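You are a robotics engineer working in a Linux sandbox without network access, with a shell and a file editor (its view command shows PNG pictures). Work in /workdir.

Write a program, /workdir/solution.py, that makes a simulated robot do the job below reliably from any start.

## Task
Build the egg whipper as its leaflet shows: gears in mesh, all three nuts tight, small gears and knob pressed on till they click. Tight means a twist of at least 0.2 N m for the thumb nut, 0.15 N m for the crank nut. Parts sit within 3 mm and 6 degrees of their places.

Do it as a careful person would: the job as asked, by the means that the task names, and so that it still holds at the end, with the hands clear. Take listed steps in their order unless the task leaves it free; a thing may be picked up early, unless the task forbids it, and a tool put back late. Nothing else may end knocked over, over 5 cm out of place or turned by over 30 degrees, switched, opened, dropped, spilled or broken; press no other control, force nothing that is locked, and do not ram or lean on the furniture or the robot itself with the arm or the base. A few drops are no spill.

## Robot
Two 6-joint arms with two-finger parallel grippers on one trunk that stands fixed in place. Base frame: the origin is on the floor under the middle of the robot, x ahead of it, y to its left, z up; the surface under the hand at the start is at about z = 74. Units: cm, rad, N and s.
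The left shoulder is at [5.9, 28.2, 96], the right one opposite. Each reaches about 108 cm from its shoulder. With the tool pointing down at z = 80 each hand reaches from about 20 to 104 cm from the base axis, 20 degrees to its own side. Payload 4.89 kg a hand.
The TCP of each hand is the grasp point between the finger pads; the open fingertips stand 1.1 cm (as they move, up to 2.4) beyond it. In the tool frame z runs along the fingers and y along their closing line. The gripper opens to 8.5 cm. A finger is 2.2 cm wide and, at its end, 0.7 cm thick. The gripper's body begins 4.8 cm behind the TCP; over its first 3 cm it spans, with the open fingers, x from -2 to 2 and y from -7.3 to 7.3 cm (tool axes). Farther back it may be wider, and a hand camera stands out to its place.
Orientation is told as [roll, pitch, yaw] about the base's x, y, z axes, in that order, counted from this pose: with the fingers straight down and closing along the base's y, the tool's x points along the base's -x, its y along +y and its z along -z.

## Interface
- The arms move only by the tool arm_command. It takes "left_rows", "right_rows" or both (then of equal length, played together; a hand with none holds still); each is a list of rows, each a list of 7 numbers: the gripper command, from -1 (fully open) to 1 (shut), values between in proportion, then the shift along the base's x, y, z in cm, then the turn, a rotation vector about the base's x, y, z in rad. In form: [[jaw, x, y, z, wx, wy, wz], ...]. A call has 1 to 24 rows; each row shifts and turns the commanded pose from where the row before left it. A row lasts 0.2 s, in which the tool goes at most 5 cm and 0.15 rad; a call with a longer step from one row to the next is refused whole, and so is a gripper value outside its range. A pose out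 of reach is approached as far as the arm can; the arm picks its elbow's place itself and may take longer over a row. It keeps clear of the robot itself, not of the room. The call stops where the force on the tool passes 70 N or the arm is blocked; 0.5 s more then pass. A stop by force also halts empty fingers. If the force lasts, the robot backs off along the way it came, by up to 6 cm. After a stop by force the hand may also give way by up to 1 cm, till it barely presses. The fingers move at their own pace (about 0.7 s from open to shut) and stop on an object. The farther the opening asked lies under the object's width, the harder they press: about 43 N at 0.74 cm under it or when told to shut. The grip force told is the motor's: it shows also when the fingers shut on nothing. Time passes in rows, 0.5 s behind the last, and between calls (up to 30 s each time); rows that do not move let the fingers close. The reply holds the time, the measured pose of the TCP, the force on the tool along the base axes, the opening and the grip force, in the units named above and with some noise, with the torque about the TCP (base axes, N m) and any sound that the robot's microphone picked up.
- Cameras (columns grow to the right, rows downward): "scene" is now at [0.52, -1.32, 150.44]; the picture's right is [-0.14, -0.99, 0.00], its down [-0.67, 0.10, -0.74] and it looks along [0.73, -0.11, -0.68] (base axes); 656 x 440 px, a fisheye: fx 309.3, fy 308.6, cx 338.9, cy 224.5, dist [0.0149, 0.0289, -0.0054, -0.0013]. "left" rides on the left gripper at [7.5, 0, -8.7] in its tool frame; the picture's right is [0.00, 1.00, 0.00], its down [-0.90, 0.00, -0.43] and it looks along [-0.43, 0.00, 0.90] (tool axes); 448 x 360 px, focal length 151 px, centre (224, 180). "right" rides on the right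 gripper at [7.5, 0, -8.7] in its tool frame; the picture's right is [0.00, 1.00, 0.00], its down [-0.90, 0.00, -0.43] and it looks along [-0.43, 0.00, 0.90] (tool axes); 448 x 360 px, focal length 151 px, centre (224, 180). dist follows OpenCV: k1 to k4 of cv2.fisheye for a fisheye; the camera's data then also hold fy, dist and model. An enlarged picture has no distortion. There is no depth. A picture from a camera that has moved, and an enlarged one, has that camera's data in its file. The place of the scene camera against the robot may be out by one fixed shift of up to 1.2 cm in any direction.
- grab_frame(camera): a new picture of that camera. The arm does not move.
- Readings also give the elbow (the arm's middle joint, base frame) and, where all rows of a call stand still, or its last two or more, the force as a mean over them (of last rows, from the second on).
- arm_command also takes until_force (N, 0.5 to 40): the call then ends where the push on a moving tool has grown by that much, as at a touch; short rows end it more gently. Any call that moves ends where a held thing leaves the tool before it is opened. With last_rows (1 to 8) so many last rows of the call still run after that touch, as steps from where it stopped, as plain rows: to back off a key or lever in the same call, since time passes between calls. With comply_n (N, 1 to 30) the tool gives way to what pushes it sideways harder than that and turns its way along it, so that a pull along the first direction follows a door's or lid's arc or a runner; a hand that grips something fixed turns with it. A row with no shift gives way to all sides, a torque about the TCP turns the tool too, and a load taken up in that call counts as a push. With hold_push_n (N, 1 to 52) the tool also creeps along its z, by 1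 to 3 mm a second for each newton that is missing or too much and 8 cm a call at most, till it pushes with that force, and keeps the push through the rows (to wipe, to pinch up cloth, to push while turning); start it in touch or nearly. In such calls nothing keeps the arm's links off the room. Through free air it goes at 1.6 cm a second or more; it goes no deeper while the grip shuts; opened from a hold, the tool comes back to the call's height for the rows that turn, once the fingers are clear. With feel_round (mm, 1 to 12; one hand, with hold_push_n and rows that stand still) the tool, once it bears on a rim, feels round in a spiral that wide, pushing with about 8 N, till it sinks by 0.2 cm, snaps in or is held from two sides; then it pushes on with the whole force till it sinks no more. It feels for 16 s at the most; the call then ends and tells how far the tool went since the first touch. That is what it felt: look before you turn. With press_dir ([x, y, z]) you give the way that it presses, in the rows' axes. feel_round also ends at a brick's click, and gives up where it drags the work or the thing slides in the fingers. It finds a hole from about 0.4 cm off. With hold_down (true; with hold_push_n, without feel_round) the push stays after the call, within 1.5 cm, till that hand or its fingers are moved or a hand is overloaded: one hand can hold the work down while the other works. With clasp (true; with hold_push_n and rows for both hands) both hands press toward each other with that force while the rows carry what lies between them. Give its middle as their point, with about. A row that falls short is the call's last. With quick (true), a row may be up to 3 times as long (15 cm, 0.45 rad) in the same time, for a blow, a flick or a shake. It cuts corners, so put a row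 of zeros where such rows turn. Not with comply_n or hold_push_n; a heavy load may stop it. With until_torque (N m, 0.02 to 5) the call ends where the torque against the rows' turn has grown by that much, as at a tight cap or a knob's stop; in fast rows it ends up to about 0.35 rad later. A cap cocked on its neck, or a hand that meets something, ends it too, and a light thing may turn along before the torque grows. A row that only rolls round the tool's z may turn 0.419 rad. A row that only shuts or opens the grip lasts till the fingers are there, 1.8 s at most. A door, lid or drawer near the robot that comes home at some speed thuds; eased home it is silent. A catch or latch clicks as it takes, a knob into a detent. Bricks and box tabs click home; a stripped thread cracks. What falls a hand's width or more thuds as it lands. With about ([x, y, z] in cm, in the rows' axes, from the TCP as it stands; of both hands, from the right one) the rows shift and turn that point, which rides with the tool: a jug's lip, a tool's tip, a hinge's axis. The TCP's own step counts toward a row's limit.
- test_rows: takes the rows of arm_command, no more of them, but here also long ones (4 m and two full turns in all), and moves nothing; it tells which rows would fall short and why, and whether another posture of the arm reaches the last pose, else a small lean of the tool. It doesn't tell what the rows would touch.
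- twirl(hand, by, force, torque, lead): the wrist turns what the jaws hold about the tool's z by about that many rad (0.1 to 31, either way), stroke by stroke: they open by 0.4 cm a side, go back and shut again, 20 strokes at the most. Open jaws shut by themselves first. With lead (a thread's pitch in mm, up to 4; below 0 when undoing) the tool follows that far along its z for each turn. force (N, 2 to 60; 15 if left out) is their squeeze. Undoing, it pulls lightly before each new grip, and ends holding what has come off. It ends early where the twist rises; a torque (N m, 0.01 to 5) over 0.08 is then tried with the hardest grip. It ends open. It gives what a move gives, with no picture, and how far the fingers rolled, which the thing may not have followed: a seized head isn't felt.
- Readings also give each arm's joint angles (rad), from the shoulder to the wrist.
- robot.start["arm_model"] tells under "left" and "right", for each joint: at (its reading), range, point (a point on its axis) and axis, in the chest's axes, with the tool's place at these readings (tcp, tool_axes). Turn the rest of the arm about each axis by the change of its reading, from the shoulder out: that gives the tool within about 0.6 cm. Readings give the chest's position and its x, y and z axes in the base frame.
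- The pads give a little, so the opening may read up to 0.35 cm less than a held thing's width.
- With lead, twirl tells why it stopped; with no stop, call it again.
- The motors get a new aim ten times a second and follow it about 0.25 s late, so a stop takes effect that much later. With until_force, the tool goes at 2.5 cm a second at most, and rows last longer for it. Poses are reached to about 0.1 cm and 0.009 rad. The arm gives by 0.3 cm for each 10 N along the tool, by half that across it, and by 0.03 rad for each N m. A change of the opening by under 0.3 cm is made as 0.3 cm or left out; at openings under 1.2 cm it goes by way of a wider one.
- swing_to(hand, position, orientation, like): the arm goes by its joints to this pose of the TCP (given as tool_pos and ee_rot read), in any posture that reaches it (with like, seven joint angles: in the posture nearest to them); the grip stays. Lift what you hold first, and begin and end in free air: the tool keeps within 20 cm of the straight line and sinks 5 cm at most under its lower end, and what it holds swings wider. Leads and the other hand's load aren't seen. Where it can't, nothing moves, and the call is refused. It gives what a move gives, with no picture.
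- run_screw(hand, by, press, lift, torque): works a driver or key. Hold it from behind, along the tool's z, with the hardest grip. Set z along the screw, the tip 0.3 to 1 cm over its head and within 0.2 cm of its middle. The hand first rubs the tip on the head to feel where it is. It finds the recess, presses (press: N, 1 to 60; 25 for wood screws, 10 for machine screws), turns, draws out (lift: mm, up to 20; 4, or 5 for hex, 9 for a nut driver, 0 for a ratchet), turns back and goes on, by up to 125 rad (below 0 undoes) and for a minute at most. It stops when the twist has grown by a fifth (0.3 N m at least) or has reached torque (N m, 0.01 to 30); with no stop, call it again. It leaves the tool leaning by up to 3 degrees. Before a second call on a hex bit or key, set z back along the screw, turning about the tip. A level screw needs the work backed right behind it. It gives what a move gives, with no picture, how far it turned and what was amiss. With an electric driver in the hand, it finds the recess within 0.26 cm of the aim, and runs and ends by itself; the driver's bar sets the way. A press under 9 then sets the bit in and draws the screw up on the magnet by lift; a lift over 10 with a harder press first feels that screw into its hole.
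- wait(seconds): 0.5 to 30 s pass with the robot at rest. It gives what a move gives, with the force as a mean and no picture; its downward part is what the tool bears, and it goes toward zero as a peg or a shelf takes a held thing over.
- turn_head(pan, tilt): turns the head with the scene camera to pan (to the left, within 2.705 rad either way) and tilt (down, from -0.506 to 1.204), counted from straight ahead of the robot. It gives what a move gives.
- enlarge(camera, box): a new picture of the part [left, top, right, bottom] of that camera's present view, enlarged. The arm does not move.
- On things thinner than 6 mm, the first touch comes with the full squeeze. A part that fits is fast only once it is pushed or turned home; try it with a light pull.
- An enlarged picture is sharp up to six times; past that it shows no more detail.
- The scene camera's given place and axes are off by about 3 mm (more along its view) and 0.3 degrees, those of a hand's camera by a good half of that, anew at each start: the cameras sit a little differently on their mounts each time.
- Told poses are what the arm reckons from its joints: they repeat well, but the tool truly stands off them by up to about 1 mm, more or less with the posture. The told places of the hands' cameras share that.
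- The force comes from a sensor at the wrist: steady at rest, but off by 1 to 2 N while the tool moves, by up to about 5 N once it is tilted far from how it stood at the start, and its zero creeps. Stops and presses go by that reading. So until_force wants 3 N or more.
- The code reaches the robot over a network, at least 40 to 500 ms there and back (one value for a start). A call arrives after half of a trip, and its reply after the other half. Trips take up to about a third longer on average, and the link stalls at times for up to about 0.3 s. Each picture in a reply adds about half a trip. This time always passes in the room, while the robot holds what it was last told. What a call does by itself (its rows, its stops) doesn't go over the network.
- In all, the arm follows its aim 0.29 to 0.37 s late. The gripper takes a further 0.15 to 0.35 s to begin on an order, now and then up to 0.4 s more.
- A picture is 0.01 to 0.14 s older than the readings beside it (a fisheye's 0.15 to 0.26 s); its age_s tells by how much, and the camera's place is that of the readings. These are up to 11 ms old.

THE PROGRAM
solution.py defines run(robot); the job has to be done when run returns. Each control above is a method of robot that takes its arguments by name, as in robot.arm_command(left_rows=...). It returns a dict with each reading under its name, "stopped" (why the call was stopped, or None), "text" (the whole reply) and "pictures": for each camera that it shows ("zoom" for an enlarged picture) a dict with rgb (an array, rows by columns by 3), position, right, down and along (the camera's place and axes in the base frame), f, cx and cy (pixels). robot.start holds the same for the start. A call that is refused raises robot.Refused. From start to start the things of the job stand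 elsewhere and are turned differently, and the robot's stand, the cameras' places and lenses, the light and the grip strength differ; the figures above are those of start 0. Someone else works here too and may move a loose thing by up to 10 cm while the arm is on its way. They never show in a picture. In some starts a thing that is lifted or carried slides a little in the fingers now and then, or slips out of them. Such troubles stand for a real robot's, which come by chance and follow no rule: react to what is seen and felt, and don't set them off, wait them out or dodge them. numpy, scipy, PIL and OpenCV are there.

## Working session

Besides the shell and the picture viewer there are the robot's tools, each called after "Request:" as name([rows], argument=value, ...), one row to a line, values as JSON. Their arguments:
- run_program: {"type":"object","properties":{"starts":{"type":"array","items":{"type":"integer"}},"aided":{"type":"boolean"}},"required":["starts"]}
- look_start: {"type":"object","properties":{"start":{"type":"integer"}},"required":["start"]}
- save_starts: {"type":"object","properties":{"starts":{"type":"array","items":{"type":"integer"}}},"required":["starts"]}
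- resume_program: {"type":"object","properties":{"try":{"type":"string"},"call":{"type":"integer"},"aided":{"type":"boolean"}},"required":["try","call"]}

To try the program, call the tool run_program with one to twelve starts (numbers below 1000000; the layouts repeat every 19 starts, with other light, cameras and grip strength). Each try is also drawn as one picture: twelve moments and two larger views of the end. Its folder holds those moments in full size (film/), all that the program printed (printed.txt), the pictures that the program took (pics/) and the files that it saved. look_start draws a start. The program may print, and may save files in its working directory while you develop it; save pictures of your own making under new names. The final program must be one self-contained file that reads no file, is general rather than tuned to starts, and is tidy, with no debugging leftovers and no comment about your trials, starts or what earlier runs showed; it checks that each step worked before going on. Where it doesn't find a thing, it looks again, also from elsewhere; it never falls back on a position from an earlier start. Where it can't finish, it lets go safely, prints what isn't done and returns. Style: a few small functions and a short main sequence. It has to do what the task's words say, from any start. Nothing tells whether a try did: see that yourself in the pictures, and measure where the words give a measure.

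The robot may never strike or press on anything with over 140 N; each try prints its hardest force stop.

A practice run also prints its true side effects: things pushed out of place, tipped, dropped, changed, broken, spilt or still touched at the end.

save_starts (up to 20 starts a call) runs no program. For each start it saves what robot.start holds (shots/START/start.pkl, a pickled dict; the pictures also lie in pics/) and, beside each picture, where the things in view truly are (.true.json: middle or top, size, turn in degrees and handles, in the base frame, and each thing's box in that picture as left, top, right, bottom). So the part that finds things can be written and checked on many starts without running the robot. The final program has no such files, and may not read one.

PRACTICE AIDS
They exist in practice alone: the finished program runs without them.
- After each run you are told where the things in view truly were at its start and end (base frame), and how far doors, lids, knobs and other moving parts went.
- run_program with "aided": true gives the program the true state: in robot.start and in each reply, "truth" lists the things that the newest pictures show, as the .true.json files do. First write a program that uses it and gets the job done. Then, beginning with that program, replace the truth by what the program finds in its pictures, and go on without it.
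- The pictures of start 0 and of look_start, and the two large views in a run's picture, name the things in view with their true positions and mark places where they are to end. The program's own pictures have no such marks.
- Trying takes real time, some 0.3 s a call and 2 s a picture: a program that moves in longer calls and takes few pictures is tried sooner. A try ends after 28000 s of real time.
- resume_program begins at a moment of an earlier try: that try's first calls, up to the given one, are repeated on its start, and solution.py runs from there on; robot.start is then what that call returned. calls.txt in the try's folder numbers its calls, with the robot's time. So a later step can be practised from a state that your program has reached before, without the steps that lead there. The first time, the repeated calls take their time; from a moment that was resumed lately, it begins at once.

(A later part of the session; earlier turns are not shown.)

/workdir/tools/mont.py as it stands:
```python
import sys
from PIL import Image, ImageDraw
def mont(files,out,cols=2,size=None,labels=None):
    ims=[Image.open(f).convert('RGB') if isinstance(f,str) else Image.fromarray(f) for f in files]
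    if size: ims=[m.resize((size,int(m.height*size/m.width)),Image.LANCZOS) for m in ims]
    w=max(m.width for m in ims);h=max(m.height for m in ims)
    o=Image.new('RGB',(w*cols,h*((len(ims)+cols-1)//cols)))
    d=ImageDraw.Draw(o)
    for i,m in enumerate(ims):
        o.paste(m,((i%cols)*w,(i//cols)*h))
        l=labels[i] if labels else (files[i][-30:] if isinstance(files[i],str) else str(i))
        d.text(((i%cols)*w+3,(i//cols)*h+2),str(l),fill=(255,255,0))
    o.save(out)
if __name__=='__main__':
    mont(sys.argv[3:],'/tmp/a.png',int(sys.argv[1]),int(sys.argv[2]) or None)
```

```bash
cd /workdir; cat runs/005*/printed.txt | head -66
```

```text
first [ 0.05 -0.02  0.02] [-0.002 -0.002 -0.   ] [ 0.4 -0.2  0.5] [0.04 0.07 0.01] 1.9
still [ 0.05 -0.03  0.03] [0. 0. 0.] [ 0.2 -0.6  0.3] [0.09 0.02 0.01] 3.1
still [ 0.05 -0.03  0.03] [0. 0. 0.] [ 0.3 -0.6  0.1] [0.09 0.03 0.  ] 4.3
still [ 0.05 -0.03  0.03] [0. 0. 0.] [ 0.7 -0.6  0.6] [0.08 0.09 0.  ] 5.4
wait [ 0.05 -0.03  0.03] [0. 0. 0.] [ 0.5 -0.6  0.2] [0.09 0.06 0.  ] 9.1
corr [ 0.05 -0.03  0.03] [0. 0. 0.] [ 0.4 -0.4  0.2] [0.06 0.04 0.  ] 10.1
corr [-0.08  0.07 -0.07] [0. 0. 0.] [-0.2 -1.1  0.7] [ 0.16 -0.03  0.01] 11.1
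corr [-0.02 -0.06  0.03] [0. 0. 0.] [0.3 0.2 0.8] [-0.02  0.05 -0.01] 12.1
corr [0.02 0.06 0.01] [0. 0. 0.] [ 0.1 -0.6  0.8] [ 0.08  0.02 -0.01] 13.0
step0 [0.02 0.06 0.01] [0. 0. 0.] [ 0.2 -0.5  0.9] [ 0.07  0.03 -0.01] 14.0
step0 [0.02 0.06 0.01] [0. 0. 0.] [ 0.  -0.5  0.7] [ 0.07  0.   -0.01] 14.9
step0 [0.13 0.03 0.  ] [0. 0. 0.] [ 0.5 -0.6  0.8] [ 0.08  0.08 -0.01] 15.9
step0 [0.13 0.03 0.01] [0. 0. 0.] [ 0.5 -0.9  0.8] [ 0.12  0.08 -0.02] 16.9
step0 [0.13 0.03 0.01] [0. 0. 0.] [ 0.5 -0.7  0.8] [ 0.09  0.08 -0.01] 17.8
step0 [0.13 0.03 0.01] [0. 0. 0.] [ 0.6 -0.5  0.5] [ 0.07  0.09 -0.01] 19.0
step0 [0.03 0.04 0.03] [0. 0. 0.] [ 0.6 -0.4  0.1] [ 0.05  0.09 -0.01] 19.9
step0 [0.02 0.04 0.03] [0. 0. 0.] [ 0.4 -0.6  0.2] [ 0.07  0.06 -0.01] 20.9
step1 [0.02 0.04 0.03] [0. 0. 0.] [ 0.2 -0.6  0.1] [ 0.08  0.03 -0.01] 21.9
step1 [0.02 0.04 0.03] [0. 0. 0.] [ 0.5 -0.5  0.1] [ 0.07  0.08 -0.01] 22.8
step1 [0.02 0.04 0.03] [0. 0. 0.] [ 0.4 -0.4  0. ] [0.05 0.05 0.  ] 23.8
step1 [0.05 0.16 0.01] [0. 0. 0.] [ 0.5 -0.8 -0.1] [0.1  0.07 0.  ] 24.7
step1 [0.04 0.16 0.01] [0. 0. 0.] [ 0.2 -0.4  0.3] [0.05 0.02 0.  ] 25.7
step1 [0.02 0.05 0.  ] [0. 0. 0.] [ 0.5 -0.8 -0.2] [0.1  0.07 0.  ] 26.6
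step1 [0.02 0.05 0.  ] [0. 0. 0.] [ 1.1 -0.7  0. ] [0.1  0.15 0.  ] 27.6
step1 [0.02 0.05 0.  ] [0. 0. 0.] [ 0.6 -0.7  0. ] [0.09 0.09 0.  ] 28.5
step2 [0.02 0.05 0.  ] [0. 0. 0.] [ 0.5 -0.8 -0.1] [ 0.1   0.07 -0.01] 29.5
step2 [0.02 0.05 0.  ] [0. 0. 0.] [ 0.9 -0.6  0.1] [0.08 0.12 0.  ] 30.5
step2 [0.03 0.06 0.11] [0. 0. 0.] [ 0.3 -0.7  0.5] [ 0.09  0.05 -0.01] 31.4
step2 [0.03 0.06 0.11] [0. 0. 0.] [ 0.3 -0.4  0.5] [0.06 0.04 0.  ] 32.4
step2 [0.03 0.06 0.11] [0. 0. 0.] [ 0.6 -0.6  0.4] [0.09 0.09 0.  ] 33.4
step2 [0.02 0.07 0.01] [0. 0. 0.] [ 0.3 -0.7  0.6] [0.1  0.05 0.  ] 34.3
step2 [0.02 0.07 0.01] [0. 0. 0.] [ 0.3 -0.6  0.8] [0.08 0.05 0.  ] 35.3
step2 [0.02 0.07 0.01] [0. 0. 0.] [ 0.  -0.7  0.8] [ 0.1   0.01 -0.01] 36.2
step3 [0.02 0.07 0.01] [0. 0. 0.] [ 0.7 -0.9  0.1] [0.12 0.09 0.  ] 37.2
step3 [0.02 0.07 0.01] [0. 0. 0.] [ 0.2 -0.4  0.5] [0.05 0.03 0.  ] 38.2
step3 [0.02 0.07 0.01] [ 0.009 -0.002  0.   ] [ 0.7 -0.5  0.5] [0.07 0.11 0.  ] 39.1
step3 [0.02 0.06 0.01] [ 0.009 -0.002  0.   ] [ 0.5 -0.6  0.2] [0.08 0.08 0.  ] 40.1
step3 [0.02 0.06 0.01] [ 0.009 -0.002  0.   ] [ 0.5 -0.2  0.1] [0.02 0.08 0.  ] 41.0
step3 [0.02 0.06 0.01] [ 0.009 -0.002  0.   ] [ 0.7 -0.2  0.2] [0.03 0.11 0.  ] 42.0
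step3 [0.02 0.07 0.01] [0. 0. 0.] [0.7 0.1 0.2] [-0.02  0.11  0.  ] 43.0
step3 [0.02 0.07 0.01] [0. 0. 0.] [0.4 0.1 0.3] [-0.03  0.07  0.  ] 43.9
step4 [0.02 0.07 0.01] [0. 0. 0.] [0.4 0.  0.3] [-0.01  0.07  0.  ] 44.9
step4 [0.02 0.07 0.01] [0. 0. 0.] [0.5 0.2 0.2] [-0.03  0.08  0.  ] 45.8
step4 [0.02 0.07 0.01] [ 0.002  0.009 -0.   ] [ 0.2 -0.6  0.1] [0.08 0.04 0.  ] 46.8
step4 [0.03 0.07 0.01] [ 0.002  0.009 -0.   ] [ 0.  -0.6 -0.1] [0.07 0.01 0.  ] 47.8
step4 [0.03 0.07 0.01] [ 0.002  0.009 -0.   ] [ 0.4 -0.8  0.3] [ 0.11  0.07 -0.01] 48.7
step4 [0.03 0.07 0.01] [ 0.002  0.009 -0.   ] [ 0.  -0.5 -0.2] [0.06 0.02 0.  ] 49.7
step4 [0.02 0.07 0.02] [0. 0. 0.] [ 0.3 -0.8  0.4] [0.11 0.06 0.  ] 50.7
step4 [0.02 0.07 0.01] [0. 0. 0.] [ 0.  -0.9  0.3] [ 0.13  0.01 -0.01] 51.7
step5 [0.02 0.07 0.01] [0. 0. 0.] [ 0.1 -0.8  0.3] [0.12 0.03 0.  ] 52.7
step5 [0.02 0.07 0.01] [0. 0. 0.] [ 0.1 -1.   0. ] [0.13 0.03 0.  ] 53.6
step5 [0.02 0.07 0.02] [0.    0.    0.009] [ 0.4 -0.7  0.2] [ 0.09  0.05 -0.01] 54.6
step5 [0.02 0.07 0.02] [0.    0.    0.009] [ 0.  -0.7  0.2] [ 0.1   0.   -0.01] 55.6
step5 [0.02 0.07 0.01] [0.    0.    0.009] [ 0.2 -0.9  0.5] [ 0.12  0.03 -0.01] 56.6
step5 [0.02 0.07 0.01] [0.    0.    0.009] [ 0.2 -0.9  0.6] [ 0.12  0.03 -0.01] 57.5
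step5 [0.02 0.07 0.01] [0. 0. 0.] [ 0.3 -0.4  0.6] [ 0.06  0.05 -0.01] 58.5
step5 [0.02 0.07 0.01] [0. 0. 0.] [ 0.4 -0.7  0.5] [ 0.09  0.06 -0.01] 59.4
updown [0.01 0.05 0.04] [0.    0.001 0.   ] [ 0.  -0.2  0.7] [0.01 0.01 0.01] 61.4
updown [-0.01  0.04  0.04] [0.    0.001 0.   ] [-0.4 -0.4  0.3] [ 0.05 -0.06  0.  ] 63.3
updown [ 0.02  0.06 -0.05] [0.    0.001 0.   ] [ 0.5 -0.4  1.2] [0.05 0.07 0.  ] 65.3
x [0.06 0.05 0.03] [ 0.    -0.002  0.   ] [ 0.2 -0.4  0.6] [0.06 0.03 0.  ] 67.3
-x [0.   0.04 0.02] [0.    0.001 0.   ] [-0.6 -0.5  0.3] [ 0.05 -0.1   0.  ] 69.3
x [ 0.    0.05 -0.02] [ 0.    -0.002  0.   ] [-0.3 -0.4  0.1] [ 0.07 -0.04  0.  ] 71.2
-x [0.   0.02 0.  ] [0.    0.001 0.   ] [ 0.5 -0.2  0.3] [ 0.01  0.06 -0.01] 73.1
touch -1 8.51 [32.05 27.95 75.08] [ 0.2 -0.1  0.9] stopped in row 24 (left hand): the force on the tool changed by as much as was asked; the commanded pose now lies on the row's line, as far along as the tool got
    [32.05 27.94 75.07] [-0.3  0.5  4.3]
```

```bash
cd /workdir
python3 - <<'E'
import sys,pickle; sys.path.insert(0,'tools')
from mont import mont
d=pickle.load(open('runs/005_start0/sv.pkl','rb'))
ks=[('grip',0),('grip',1),('grip',2),('leaf',0),('rack',0),('scene',0)]
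mont([d[k]['rgb'] for k in ks],'/tmp/a.png',3,size=560,labels=ks)
ks=[('beater',4),('funnel',4),('lgear',4),('post',4),('leaf',1),('jaw',-1),('jaw',.4),('jaw',1)]
mont([d[k]['rgb'] for k in ks],'/tmp/b.png',4,labels=ks)
E
```

```text
(no output)
```

View /tmp/a.png

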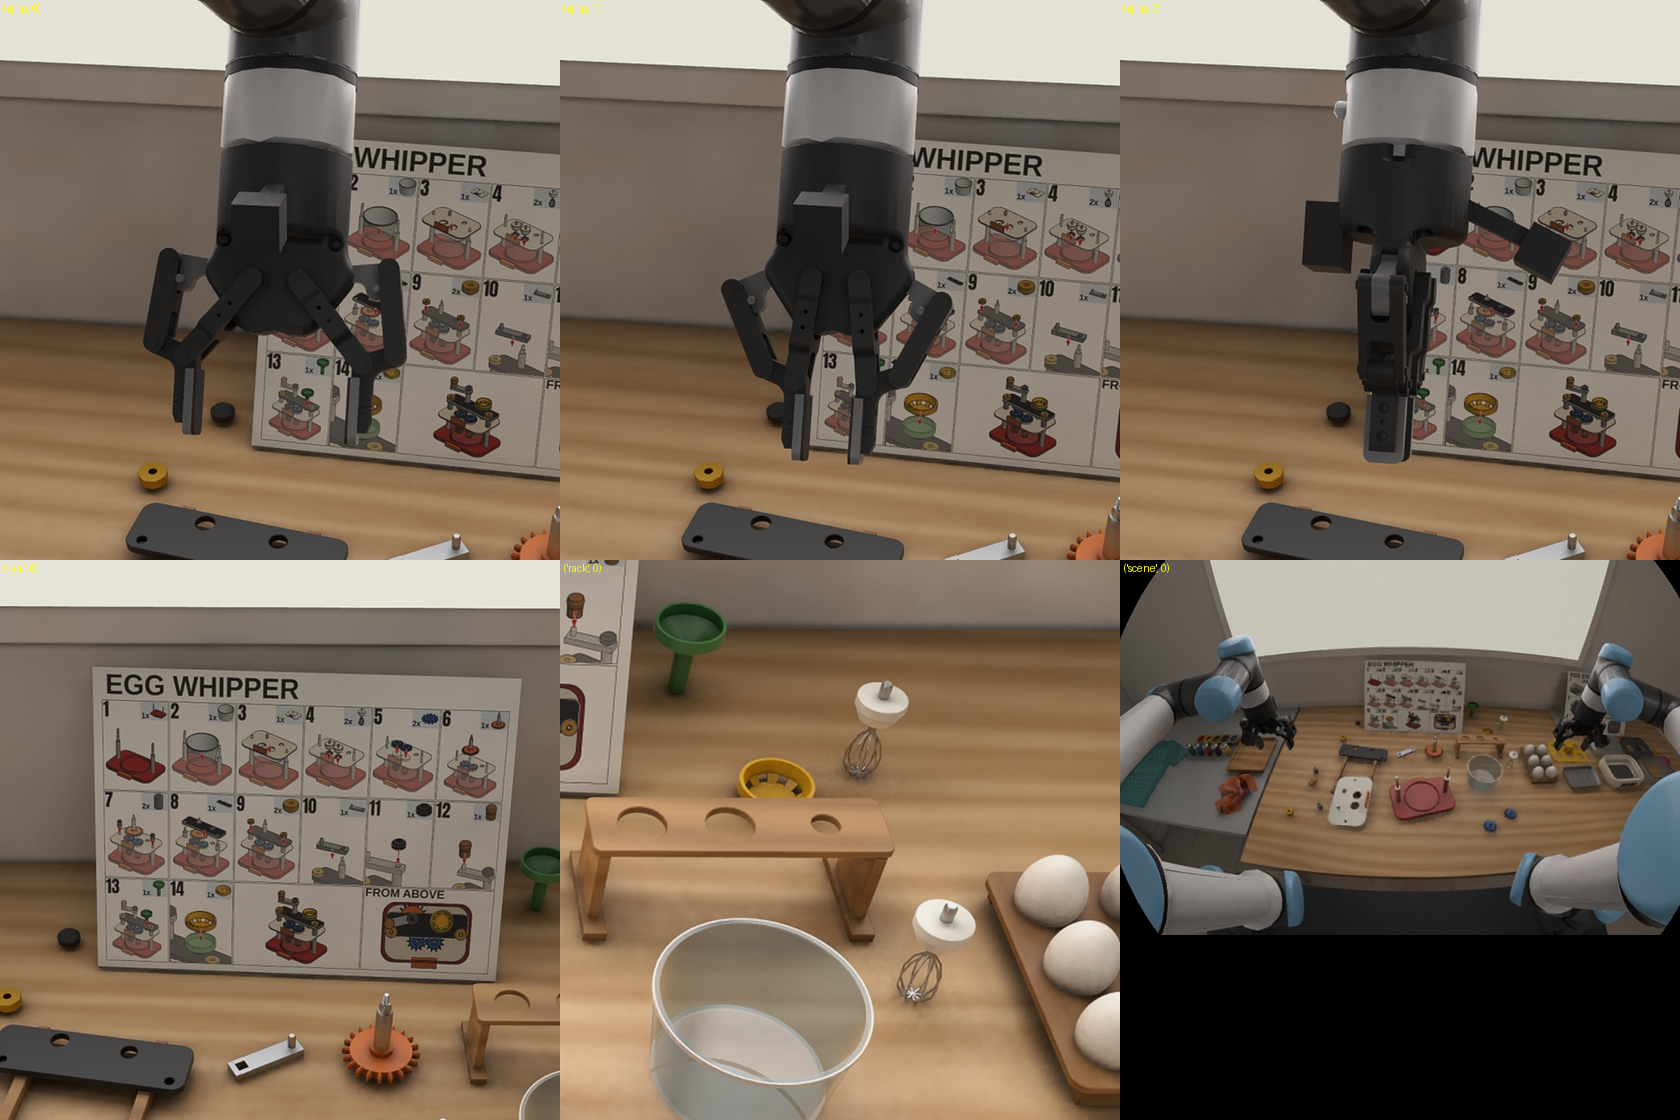

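View /tmp/b.png

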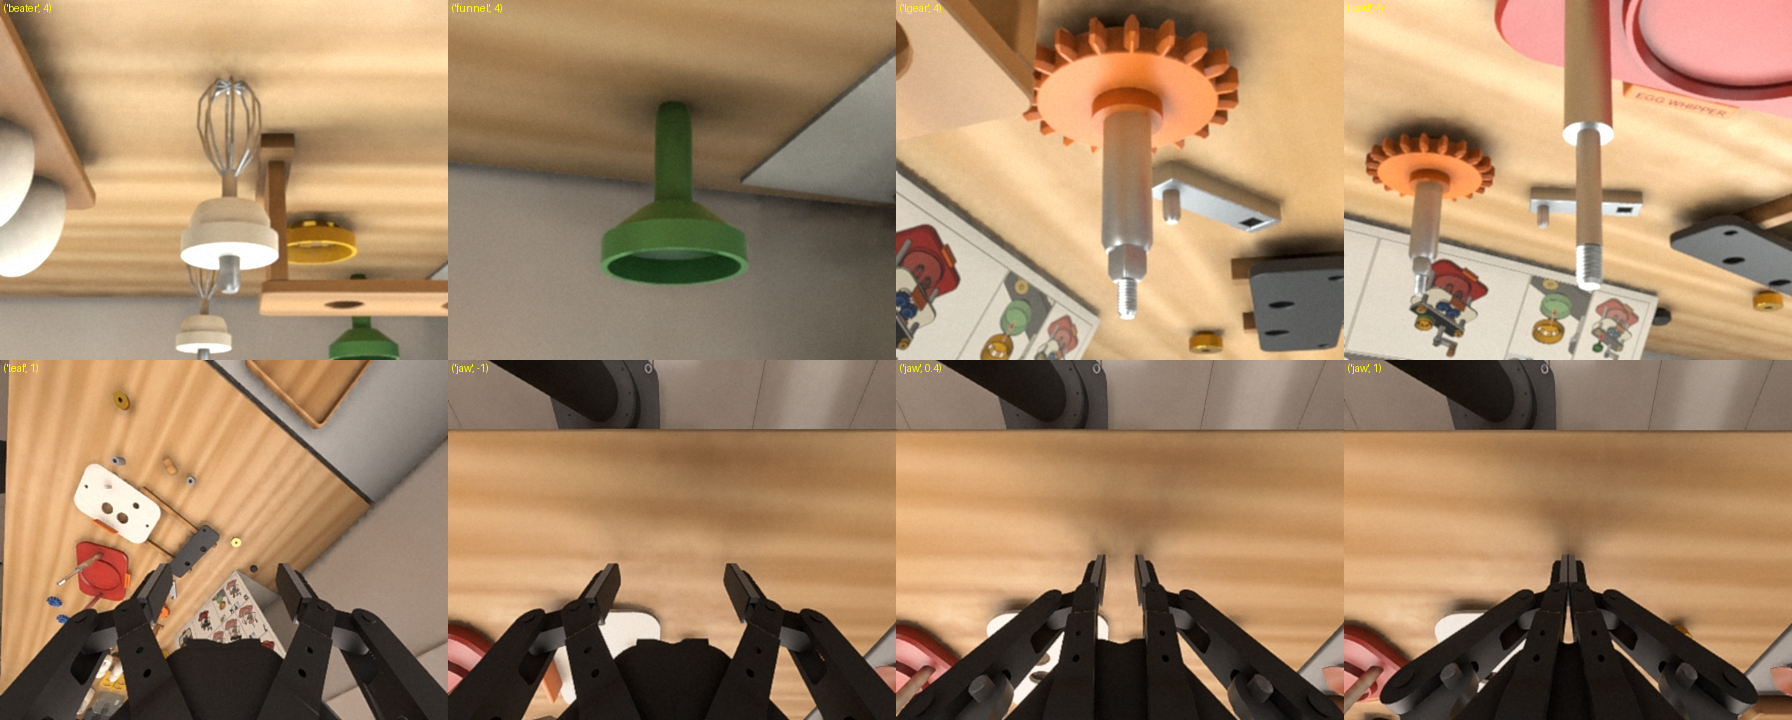

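```bash
cd /workdir; cat > tools/rect.py <<'E'
import numpy as np,cv2
def proj(p,P):
    v=P-p['position']; z=v@p['along']
    return np.stack([p['cx']+p['f']*(v@p['right'])/z,p['cy']+p['f']*(v@p['down'])/z],-1)
def back(p,uv,o,n):
    d=p['along']+p['right']*(uv[0]-p['cx'])/p['f']+p['down']*(uv[1]-p['cy'])/p['f']
    return p['position']+d*((np.array(o)-p['position'])@n)/(d@n)
def rect(p,o,ex,ey,xr,yr,px=500,grid=1,gain=1):
    s=max(xr[1]-xr[0],yr[1]-yr[0])/px
    xs=np.arange(xr[0],xr[1],s);ys=np.arange(yr[1],yr[0],-s)
    P=np.array(o)+xs[None,:,None]*np.array(ex)+ys[:,None,None]*np.array(ey)
    uv=proj(p,P).astype('f4'); im=cv2.remap(p['rgb'],uv[...,0],uv[...,1],cv2.INTER_CUBIC)
    im=(im*float(gain)).clip(0,255).astype('u1')
    ov=im.copy()
    for g in np.arange(np.ceil(xr[0]/grid),xr[1]/grid)*grid:
        u=int(round((g-xr[0])/s)); cv2.line(ov,(u,0),(u,len(ys)),(0,255,255),1); cv2.putText(im,'%g'%g,(u+1,len(ys)-3),0,.35,(255,255,0),1);cv2.putText(ov,'%g'%g,(u+1,len(ys)-3),0,.35,(255,255,0),1)
    for g in np.arange(np.ceil(yr[0]/grid),yr[1]/grid)*grid:
        u=int(round((yr[1]-g)/s)); cv2.line(ov,(0,u),(len(xs),u),(0,255,255),1); cv2.putText(im,'%g'%g,(1,u-2),0,.35,(255,255,0),1);cv2.putText(ov,'%g'%g,(1,u-2),0,.35,(255,255,0),1)
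    return cv2.addWeighted(im,.75,ov,.25,0)
def d2(a): a=np.radians(a); return np.array([np.cos(a),np.sin(a),0])
E
python3 - <<'E'
import sys,pickle; sys.path.insert(0,'tools')
from mont import mont
from rect import *
from scipy.spatial.transform import Rotation as Rot
d=pickle.load(open('runs/005_start0/sv.pkl','rb'));d.update(pickle.load(open('runs/004_start0/sv.pkl','rb')))
ims=[]
p=d['grip',0];ims.append(rect(p,p['p'],p['R'][:,1],-p['R'][:,2],(-10,10),(-3,20),560,2,1.8))
p=d['grip',1];ims.append(rect(p,p['p'],p['R'][:,1],-p['R'][:,2],(-10,10),(-3,20),560,2,1.8))
p=d['grip',2];ims.append(rect(p,p['p'],p['R'][:,0],-p['R'][:,2],(-10,12),(-3,20),560,2,1.8))
for k,c,h in [('beater',[63.9,-39.7,74],9),('funnel',[95.5,-29.4,74],7.5),('lgear',[71.4,-10.2,74],9.5)]:
    p=d[k,4]; v=np.array(c)-p['position'];v[2]=0;v/=np.linalg.norm(v)
    ims.append(rect(p,c,[v[1],-v[0],0],[0,0,1],(-4.2,4.2),(-.5,h),560))
mont(ims,'/tmp/a.png',3)
ims=[]
p=d['base',0];ims.append(rect(p,[50.4,-4.7,75.2],d2(104),d2(194),(-12,12),(-9,9),850))
R=Rot.from_rotvec([0,0,0]).as_matrix()
p=d['deck',1];ims.append(rect(p,[47.9,19.6,75.5],d2(-4)+[0,0,.1],d2(86),(-11,11),(-8,8),850))
p=d['bridge',0];ims.append(rect(p,[70,17.7,76.2],d2(-100),d2(-10),(-11,11),(-4,4),850))
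p=d['crank',0];ims.append(rect(p,[71.3,.9,75],d2(-61),d2(29),(-4.5,4.5),(-1.7,1.7),850,.5))
mont(ims,'/tmp/b.png',2)
from PIL import Image
Image.open('/tmp/b.png').crop((0,0,1700,970)).save('/tmp/b.png')
E
```

```text
(no output)
```

View /tmp/a.png

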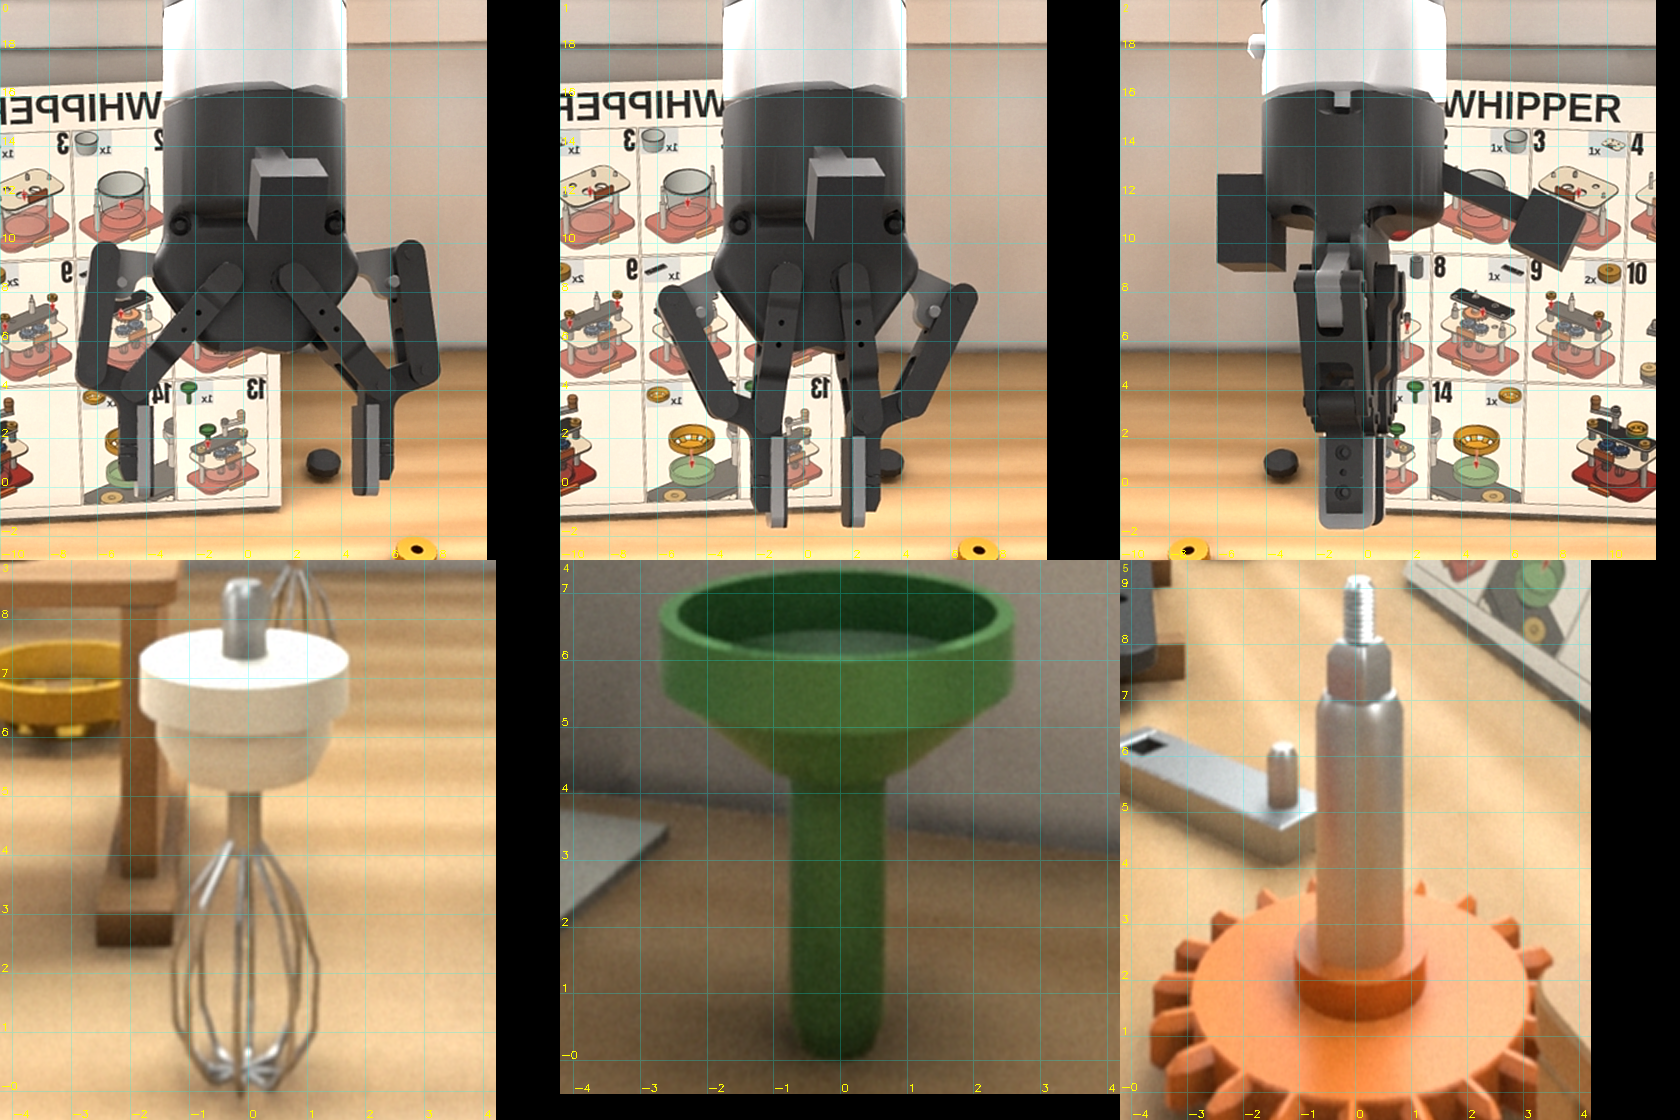

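View /tmp/b.png

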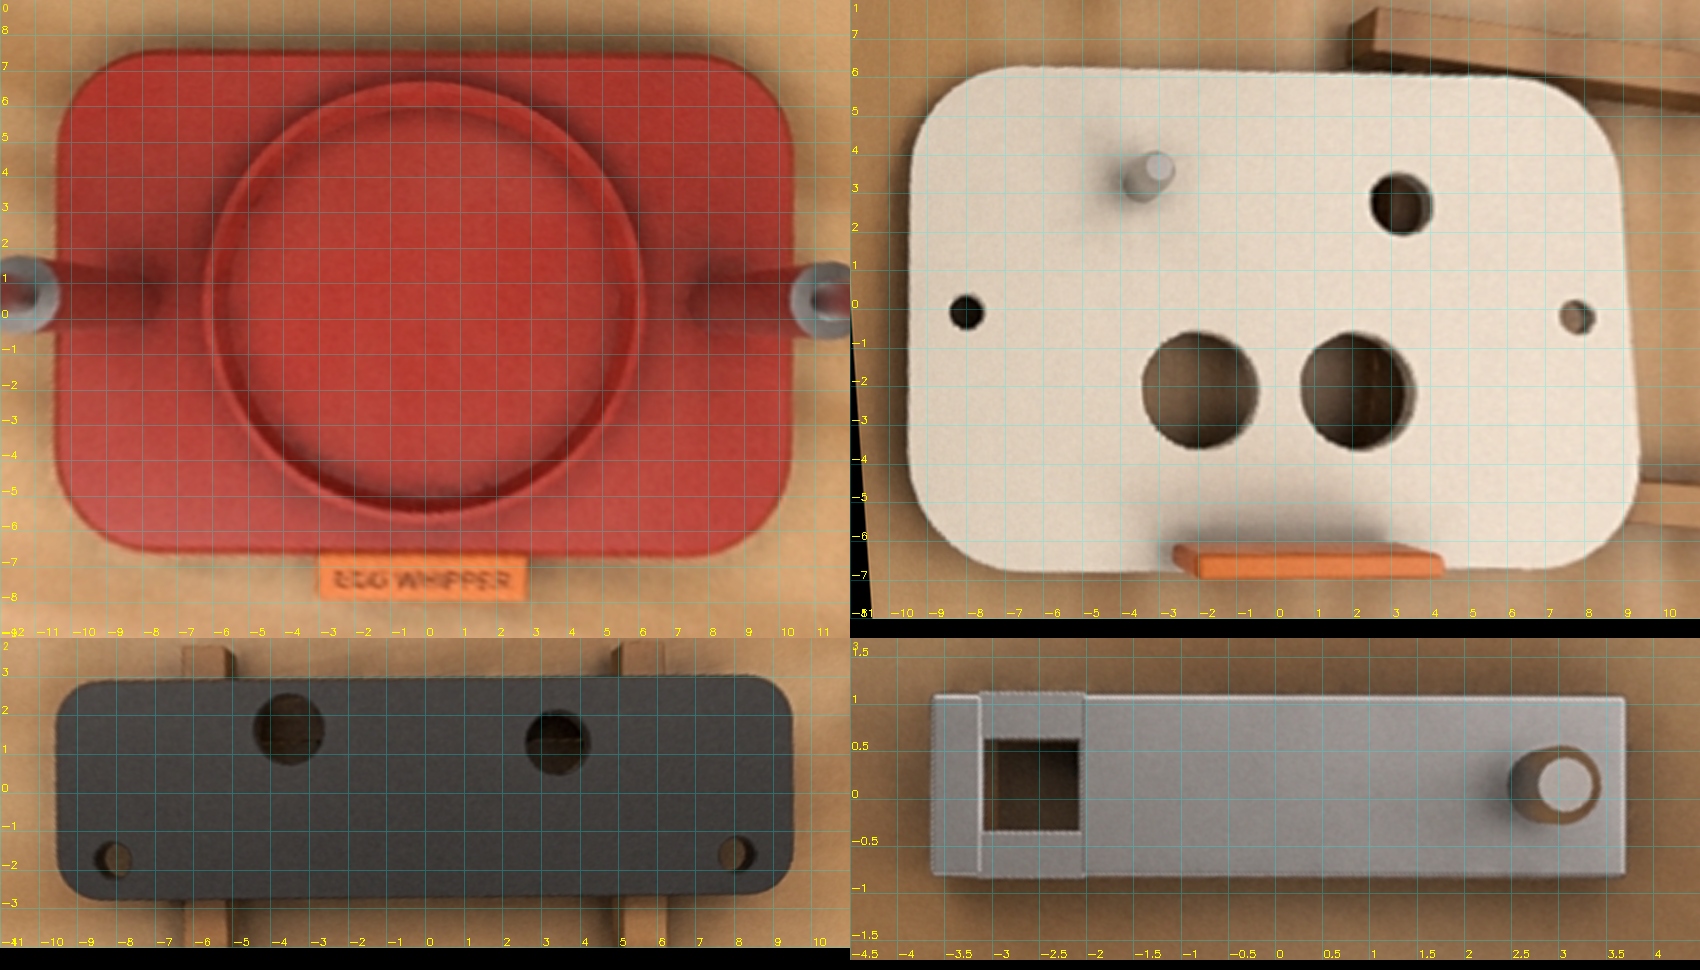

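```bash
cd /workdir
mkdir -p src; cat > tools/meas_core.py <<'E'
import numpy as np, cv2
from scipy.spatial.transform import Rotation
def rot(v): return Rotation.from_rotvec(v).as_matrix()
def unit(v): return v/(np.linalg.norm(v,axis=-1,keepdims=True)+1e-9)
def ring(r,z,x=0.,y=0.,side=0,n=None):
    n=n or int(np.clip(24*r+14,20,90)); a=np.arange(n)*2*np.pi/n; o=np.c_[np.cos(a),np.sin(a),0*a]
    return np.c_[r*o+[x,y,z],-o[:,1],o[:,0],0*a,side*o,0*a]
def path(pts,n,side=0):
    pts=np.array(pts,float); out=[]
    for a,b,k in zip(pts,pts[1:],np.broadcast_to(n,len(pts)-1)):
        t=unit(b-a); s=(np.arange(k)[:,None]+.5)/k
        out.append(np.c_[a+s*(b-a),np.tile([*t,side*t[1],-side*t[0],0,0],(k,1))])
    return np.vstack(out)
def flank(r0,z0,r1,z1,x=0.,y=0.,n=6):
    s=(np.arange(n)+.5)/n
    one=np.c_[0*s+x,0*s+y,z0+s*(z1-z0),np.tile([0,0,1,0,0,0],(n,1))]; r=r0+s*(r1-r0)
    return np.vstack([np.c_[one,r],np.c_[one,-r]])
def slab(a,b,c,z,y=0.,side=0,n=(14,10)):
    out=[path([[-a+c,y-b,z],[a-c,y-b,z]],n[0],side),path([[a,y-b+c,z],[a,y+b-c,z]],n[1],side),path([[a-c,y+b,z],[-a+c,y+b,z]],n[0],side),path([[-a,y+b-c,z],[-a,y-b+c,z]],n[1],side)]
    if c>0:
        for i,(sx,sy) in enumerate([(1,1),(-1,1),(-1,-1),(1,-1)]): out.append(ring(c,z,sx*(a-c),y+sy*(b-c),side,20)[5*i+1:5*i+5])
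    return np.vstack(out)
def placed(E,R,t): return np.c_[E[:,:3]@R.T+t,E[:,3:6]@R.T,E[:,6:9]@R.T,E[:,9]]
class View:
    def __init__(s,pic):
        s.rgb=cv2.GaussianBlur(pic['rgb'].astype('f4'),(0,0),.8); s.eye=np.array(pic['position']); s.axes=unit(np.array([pic['right'],pic['down'],pic['along']]))
        s.f=pic['f']; s.c=np.array([pic['cx'],pic['cy']])-.5; s.p=pic.get('p'); s.R=pic.get('R')
    def project(s,P):
        v=(P-s.eye)@s.axes.T; return s.c+s.f*v[...,:2]/v[...,2:]
    def edges(s,E):
        to=s.eye-E[:,:3]; P=E[:,:3]+E[:,9:]*unit(np.cross(E[:,3:6],to))
        uv=s.project(P); t=unit(s.project(P+.01*E[:,3:6])-uv)
        h,w=s.rgb.shape[:2]
        ok=((E[:,6:9]*to).sum(1)>=0)&(uv>3).all(1)&(uv<[w-4,h-4]).all(1)
        return uv,np.c_[-t[:,1],t[:,0]],ok
    def sample(s,uv): return cv2.remap(s.rgb,uv.astype('f4'),None,cv2.INTER_LINEAR,borderMode=cv2.BORDER_REPLICATE)
    def find(s,uv,n,w):
        d=np.arange(-2*w-1.5,2*w+1.6,.5); t=np.c_[n[:,1],-n[:,0]]
        pr=sum(s.sample(uv[:,None]+d[None,:,None]*n[:,None]+k*t[:,None]) for k in(-1.2,0,1.2))/3
        g=np.linalg.norm(pr[:,2:]-pr[:,:-2],axis=2); d=d[2:-2]; l,m,r=g[:,:-2],g[:,1:-1],g[:,2:]
        sc=np.where((m>=l)&(m>r)&(m>2.5),np.sqrt(m)*np.exp(-.5*(d/w)**2),0); i=sc.argmax(1); k=np.arange(len(i))
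        l,m,r=l[k,i],m[k,i],r[k,i]
        return d[i]+.25*(l-r)/np.minimum(l-2*m+r,-1e-6),sc[k,i]>0,m
def fit(views,locate,x0,sigma,widths=(10,7,5,3,2,1.5,1.5)):
    x=np.array(x0,float); x0=x.copy(); sigma=np.array(sigma,float)
    for w in widths:
        J=[];r=[];W=[];info=[]
        for v in views:
            uv,n,ok=v.edges(locate(x,v)); d,f,m=v.find(uv,n,w); f&=ok
            Jv=np.stack([((v.edges(locate(x+1e-4*e,v))[0]-uv)*n).sum(1)/1e-4 for e in np.eye(len(x))],1)
            J.append(Jv[f]);r.append(d[f]);W.append(np.minimum(m[f]/12,1)); info.append((uv,n,d,f,ok))
        J=np.vstack(J);r=np.concatenate(r);W=np.concatenate(W); dx=0*x
        for it in range(6):
            e=r-J@dx; k=W/(1+(e/(.35*w))**2)**2/max(1,(w/3))**2
            H=J.T@(J*k[:,None])+np.diag(1/sigma**2); dx=np.linalg.solve(H,J.T@(k*r)-(x-x0)/sigma**2)
        x+=dx
    return x,np.sqrt(np.diag(np.linalg.inv(H))),info
def draw(v,inf,z=2):
    im=cv2.resize(v.rgb.clip(0,255).astype('u1'),None,fx=z,fy=z,interpolation=cv2.INTER_CUBIC); uv,n,d,f,ok=inf
    for a,dd,ff,o in zip(uv,d,f,ok):
        if o: cv2.circle(im,tuple(int(x) for x in ((a+.5)*z-.5)*16),20,(0,255,0) if ff and abs(dd)<.8 else (255,0,0),-1,cv2.LINE_AA,4)
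    return im
E
cat > tools/meas.py <<'E'
import sys,pickle; sys.path.insert(0,'tools')
from meas_core import *
from mont import mont
np.set_printoptions(precision=3,suppress=True,linewidth=160)
d=pickle.load(open('runs/005_start0/sv.pkl','rb'));d.update(pickle.load(open('runs/004_start0/sv.pkl','rb')))
def V(name,idx=range(4)):
    o=[]
    for i in idx: v=View(d[name,i]); v.name=name; o.append(v)
    return o
def uncal(E,v,c):
    Rc=rot(v.R@c[3:6]); return placed(E,Rc.T,v.eye-Rc.T@(v.eye+v.R@c[:3]))
def pose(E,x,y,yaw=0,z=74): return placed(E,rot([0,0,yaw]),np.array([x,y,z]))
if __name__=='__main__':
    vs=V('sleeve')+V('nut')+V('crank')
    def loc(x,v):
        if v.name=='sleeve': E=pose(np.vstack([ring(x[8],2.7),ring(x[9],2.7),flank(x[10],0,x[10],2.6)]),x[6],x[7])
        elif v.name=='nut': E=pose(np.vstack([ring(x[13],1.5),ring(x[14],1.5)]),x[11],x[12])
        else: E=pose(np.vstack([placed(slab(x[18],x[18],0,1,n=(6,6)),np.eye(3),np.array([-2.75,0,0])),ring(x[19],2.4,2.95)]),x[15],x[16],x[17])
        return uncal(E,v,x)
    x,s,inf=fit(vs,loc,[0]*6+[45,30,.9,.45,.9,42.3,40.8,1.38,.42,71.3,.9,np.radians(-61),.52,.28],[.2]*3+[.004]*3+[.1,.1,.03,.03,.03]+[.1,.1,.03,.03]+[.1,.1,.02,.02,.02],(14,12,10,7,5,3,2,1.5,1.5))
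    print(x);print(s); np.save('/tmp/calL.npy',x[:6])
    vs2=V('sgear')+V('strainer')+V('beater')+V('funnel',(0,1,2))
    def loc(x,v):
        if v.name=='sgear': E=pose(np.vstack([ring(x[8],1.6),ring(x[9],1.6)]),x[6],x[7])
        elif v.name=='strainer': E=pose(np.vstack([ring(x[12],1.8),ring(x[13],1.8)]),x[10],x[11])
        elif v.name=='beater': E=pose(np.vstack([ring(x[16],7.3)]),x[14],x[15])
        else: E=pose(np.vstack([ring(x[19],6.6),ring(x[20],6.6)]),x[17],x[18])
        return uncal(E,v,x)
    x,s,inf2=fit(vs2,loc,[0]*6+[38.3,-26.9,.9,.42,82.7,-34.4,2.7,2.45,63.9,-39.7,1.8,95.5,-29.4,2.7,2.45],[.2]*3+[.004]*3+[.1,.1,.03,.03]+[.1,.1,.03,.03]+[.1,.1,.03]+[.1,.1,.03,.03],(14,12,10,7,5,3,2,1.5,1.5))
    print(x);print(s); np.save('/tmp/calR.npy',x[:6])
    for v,i in zip(vs+vs2,inf+inf2): print(v.name,'%.2f %.2f'%((i[3]&(abs(i[2])<.8)).sum()/i[4].sum(),np.median(abs(i[2][i[3]]))),end='; ')
E
python3 tools/meas.py
```

```text
[ 0.213 -0.054 -0.233 -0.    -0.001 -0.002 44.986 29.952  0.852  0.459  0.896 42.244 40.781  1.365  0.424 71.321  0.863 -1.065  0.509  0.265]
[0.017 0.008 0.013 0.001 0.001 0.    0.003 0.003 0.003 0.003 0.005 0.004 0.004 0.003 0.003 0.008 0.007 0.002 0.005 0.01 ]
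[  0.16   -0.047  -0.199  -0.001   0.002   0.001  38.399 -26.918   0.872   0.418  82.683 -34.418   2.584   2.572  64.041 -39.695   1.771  95.68  -29.346
   2.451   2.445]
[0.018 0.016 0.011 0.001 0.001 0.    0.004 0.004 0.004 0.003 0.006 0.006 0.004 0.004 0.006 0.005 0.003 0.004 0.004 0.003 0.003]
sleeve 0.73 0.16; sleeve 0.52 0.79; sleeve 0.90 0.14; sleeve 0.87 0.17; nut 0.80 0.39; nut 0.73 0.47; nut 0.56 0.69; nut 0.74 0.43; crank 0.20 1.39; crank 0.48 0.67; crank 0.59 0.50; crank 0.45 0.78; sgear 0.74 0.32; sgear 0.74 0.22; sgear 0.86 0.20; sgear 0.83 0.24; strainer 0.38 0.92; strainer 0.37 0.93; strainer 0.46 0.82; strainer 0.38 1.09; beater 1.00 0.06; beater 0.79 0.56; beater 0.18 1.64; beater 0.41 0.92; funnel 1.00 0.16; funnel 0.71 0.54; funnel 0.65 0.62; 
```

```bash
cd /workdir; cat >> tools/meas_core.py <<'E'
def grad(v):
    if not hasattr(v,'g'):
        gx,gy=cv2.Sobel(v.rgb,-1,1,0)/8,cv2.Sobel(v.rgb,-1,0,1)/8
        a,b,c=(gx*gx).sum(2),(gy*gy).sum(2),(gx*gy).sum(2); m=np.sqrt(a+b)+1e-6
        v.g=np.dstack([a-b,2*c])/(m*m)[...,None]*(m/(m+6))[...,None]
    return v.g
def search(v,E,span,step):
    g=np.arange(-span,span+1e-6,step); D=np.array([[a,b,0] for a in g for b in g])
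    uv,n,ok=v.edges(E); P=E[ok,:3]; n=n[ok]; off=(uv[ok]-v.project(P))
    uv=v.project(P[None]+D[:,None])+off
    s=cv2.remap(grad(v),uv.astype('f4'),None,cv2.INTER_LINEAR)
    s=(s[...,0]*(n[:,0]**2-n[:,1]**2)+s[...,1]*2*n[:,0]*n[:,1]).mean(1)
    return D[s.argmax()],s.max()
E
cat > tools/meas2.py <<'E'
from meas import *
from scipy.optimize import least_squares
M={'sleeve':([45,30],2.7,[.85,.46]),'nut':([42.3,40.8],1.5,[1.37,.42]),'sgear':([38.3,-26.9],1.6,[.88,.42]),'strainer':([82.7,-34.4],1.8,[2.7,2.45]),'beater':([63.9,-39.7],7.3,[1.8]),'funnel':([95.5,-29.4],6.6,[2.7,2.45]),'bowl':([57.3,-26.9],7.55,[6.25,6.1])}
obs={}
for n,(c,z,rs) in M.items():
    for v in V(n):
        E=lambda x:pose(np.vstack([ring(r,z) for r in x[2:]]),x[0],x[1])
        D,s=search(v,E([*c,*rs]),.7,.02)
        x,sd,inf=fit([v],lambda x,v:E(x),[*(c+D[:2]),*rs],[1,1]+[.05]*len(rs),(2,2,1.5,1.5))
        i=inf[0]; q=(i[3]&(abs(i[2])<.8)).sum()/i[4].sum()
        print(n,x,'%.2f %.2f'%(s,q))
        if q>.6: obs.setdefault(n,[]).append((v,np.array([x[0],x[1],74+z]),x[2:]))
for names,out in ((['sleeve','nut'],'L'),(['sgear','strainer','beater','funnel','bowl'],'R')):
    def res(x,show=False):
        r=[x[:3]/.17*.01,x[3:6]/.002*.01]
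        for k,n in enumerate(names):
            for v,P,rs in obs[n]:
                e=v.eye+v.R@x[:3]; dd=rot(v.R@x[3:6])@(P-v.eye); s=(P[2]-e[2])/dd[2]
                r.append((e+s*dd)[:2]-x[6+2*k:8+2*k])
                if show: print(n,r[-1],rs*s)
        return np.concatenate(r)
    o=least_squares(res,[0]*6+[a for n in names for a in M[n][0]]); print(o.x); res(o.x,1); np.save(f'tools/cal{out}.npy',o.x[:6])
E
cd /workdir; PYTHONPATH=tools python3 tools/meas2.py | tail -48
```

```text
Traceback (most recent call last):
  File "/workdir/tools/meas2.py", line 1, in <module>
    from meas import *
  File "/workdir/tools/meas.py", line 2, in <module>
    from meas_core import *
  File "/workdir/tools/meas_core.py", line 1, in <module>
    import numpy as np, cv2
ModuleNotFoundError: No module named 'cv2'
```

```bash
cd /workdir; echo $PYTHONPATH; python3 tools/meas2.py | tail -58
```

```text
sleeve [45.177 30.001  0.835  0.453] 0.69 0.84
sleeve [45.02  29.981  0.842  0.448] 0.81 0.98
sleeve [45.02  29.943  0.839  0.448] 0.78 0.91
sleeve [44.962 29.98   0.839  0.449] 0.75 0.86
nut [42.434 40.828  1.351  0.417] 0.64 0.79
nut [42.264 40.821  1.333  0.409] 0.78 1.00
nut [42.262 40.783  1.329  0.413] 0.67 0.93
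nut [42.222 40.771  1.357  0.428] 0.64 0.70
sgear [ 38.593 -26.883   0.871   0.411] 0.68 0.88
sgear [ 38.453 -26.876   0.856   0.411] 0.66 0.82
sgear [ 38.381 -26.844   0.857   0.413] 0.65 0.91
sgear [ 38.467 -26.958   0.859   0.414] 0.66 0.82
strainer [ 83.001 -34.319   2.685   2.421] 0.76 1.00
strainer [ 82.951 -34.307   2.691   2.419] 0.81 0.99
strainer [ 82.815 -34.219   2.691   2.419] 0.80 0.98
strainer [ 82.913 -34.44    2.681   2.413] 0.77 0.98
beater [ 64.233 -39.662   1.747] 0.63 1.00
beater [ 64.077 -39.659   1.753] 0.78 1.00Traceback (most recent call last):
  File "/workdir/tools/meas2.py", line 9, in <module>
    x,sd,inf=fit([v],lambda x,v:E(x),[*(c+D[:2]),*rs],[1,1]+[.05]*len(rs),(2,2,1.5,1.5))
             ~~~^^^^^^^^^^^^^^^^^^^^^^^^^^^^^^^^^^^^^^^^^^^^^^^^^^^^^^^^^^^^^^^^^^^^^^^^
  File "/workdir/tools/meas_core.py", line 50, in fit
    Jv=np.stack([((v.edges(locate(x+1e-4*e,v))[0]-uv)*n).sum(1)/1e-4 for e in np.eye(len(x))],1)
                   ~~~~~~~~~~~~~~~~~~~~~~~~~~~~~~^~~
ValueError: operands could not be broadcast together with shapes (56,2) (55,2) 
```

```bash
cd /workdir; sed -i 's/n=n or int(np.clip(24\*r+14,20,90))/n=n or 60/' tools/meas_core.py; python3 tools/meas2.py | tail -42
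```

```text
sleeve [45.176 30.     0.835  0.454] 0.70 0.84
sleeve [45.02  29.98   0.842  0.448] 0.82 1.00
sleeve [45.02  29.942  0.839  0.448] 0.80 0.93
sleeve [44.962 29.98   0.838  0.449] 0.77 0.91
nut [42.434 40.829  1.346  0.416] 0.68 0.84
nut [42.266 40.821  1.331  0.409] 0.82 0.99
nut [42.262 40.783  1.328  0.413] 0.73 0.96
nut [42.228 40.805  1.329  0.417] 0.67 0.88
sgear [ 38.592 -26.885   0.873   0.411] 0.70 0.83
sgear [ 38.454 -26.876   0.858   0.411] 0.70 0.82
sgear [ 38.381 -26.843   0.857   0.413] 0.68 0.91
sgear [ 38.465 -26.96    0.858   0.414] 0.69 0.82
strainer [ 83.001 -34.319   2.685   2.421] 0.76 1.00
strainer [ 82.951 -34.307   2.691   2.419] 0.82 0.99
strainer [ 82.815 -34.219   2.691   2.419] 0.80 0.97
strainer [ 82.913 -34.44    2.682   2.413] 0.77 0.98
beater [ 64.233 -39.663   1.747] 0.64 1.00
beater [ 64.077 -39.658   1.753] 0.78 0.98
beater [ 64.053 -39.67    1.75 ] 0.74 1.00
beater [ 64.136 -39.715   1.753] 0.75 0.98
funnel [ 95.805 -29.323   2.681   2.421] 0.66 1.00
funnel [ 95.78  -29.315   2.682   2.417] 0.70 0.99
funnel [ 95.661 -29.226   2.68    2.416] 0.69 0.99
funnel [ 95.737 -29.447   2.678   2.415] 0.41 0.64
bowl [ 57.648 -26.961   6.24    6.104] 0.77 0.58
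bowl [ 57.437 -26.86    6.243   6.091] 0.74 0.51
bowl [ 57.439 -26.86    6.241   6.094] 0.76 0.48
bowl [ 57.449 -26.925   6.237   6.109] 0.76 0.53
[ 0.174 -0.044 -0.242 -0.     0.001 -0.001 44.996 29.954 42.243 40.789]
sleeve [-0.     0.006] [0.85  0.462]
sleeve [0.023 0.001] [0.857 0.455]
sleeve [-0.008 -0.004] [0.854 0.456]
sleeve [-0.015 -0.003] [0.853 0.457]
nut [ 0.007 -0.001] [1.369 0.423]
nut [0.011 0.009] [1.353 0.416]
nut [-0.017  0.01 ] [1.35 0.42]
nut [-0.    -0.018] [1.351 0.423]Traceback (most recent call last):
  File "/workdir/tools/meas2.py", line 22, in <module>
    o=least_squares(res,[0]*6+[a for n in names for a in M[n][0]]); print(o.x); res(o.x,1); np.save(f'tools/cal{out}.npy',o.x[:6])
    return func(*args, **kwargs)
    vector_fun = VectorFunction(
        fun_wrapped,
    ...<6 lines>...
        workers=workers
    )
    self._update_fun()
    ~~~~~~~~~~~~~~~~^^
    self.f = self.fun_wrapped(xp_copy(self.x))
             ~~~~~~~~~~~~~~~~^^^^^^^^^^^^^^^^^
    return np.atleast_1d(self.fun(x))
                         ~~~~~~~~^^^
    return self.f(x, *self.args, **self.kwargs)
           ~~~~~~^^^^^^^^^^^^^^^^^^^^^^^^^^^^^^
  File "/workdir/tools/meas2.py", line 17, in res
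    for v,P,rs in obs[n]:
                  ~~~^^^
KeyError: 'bowl'
```

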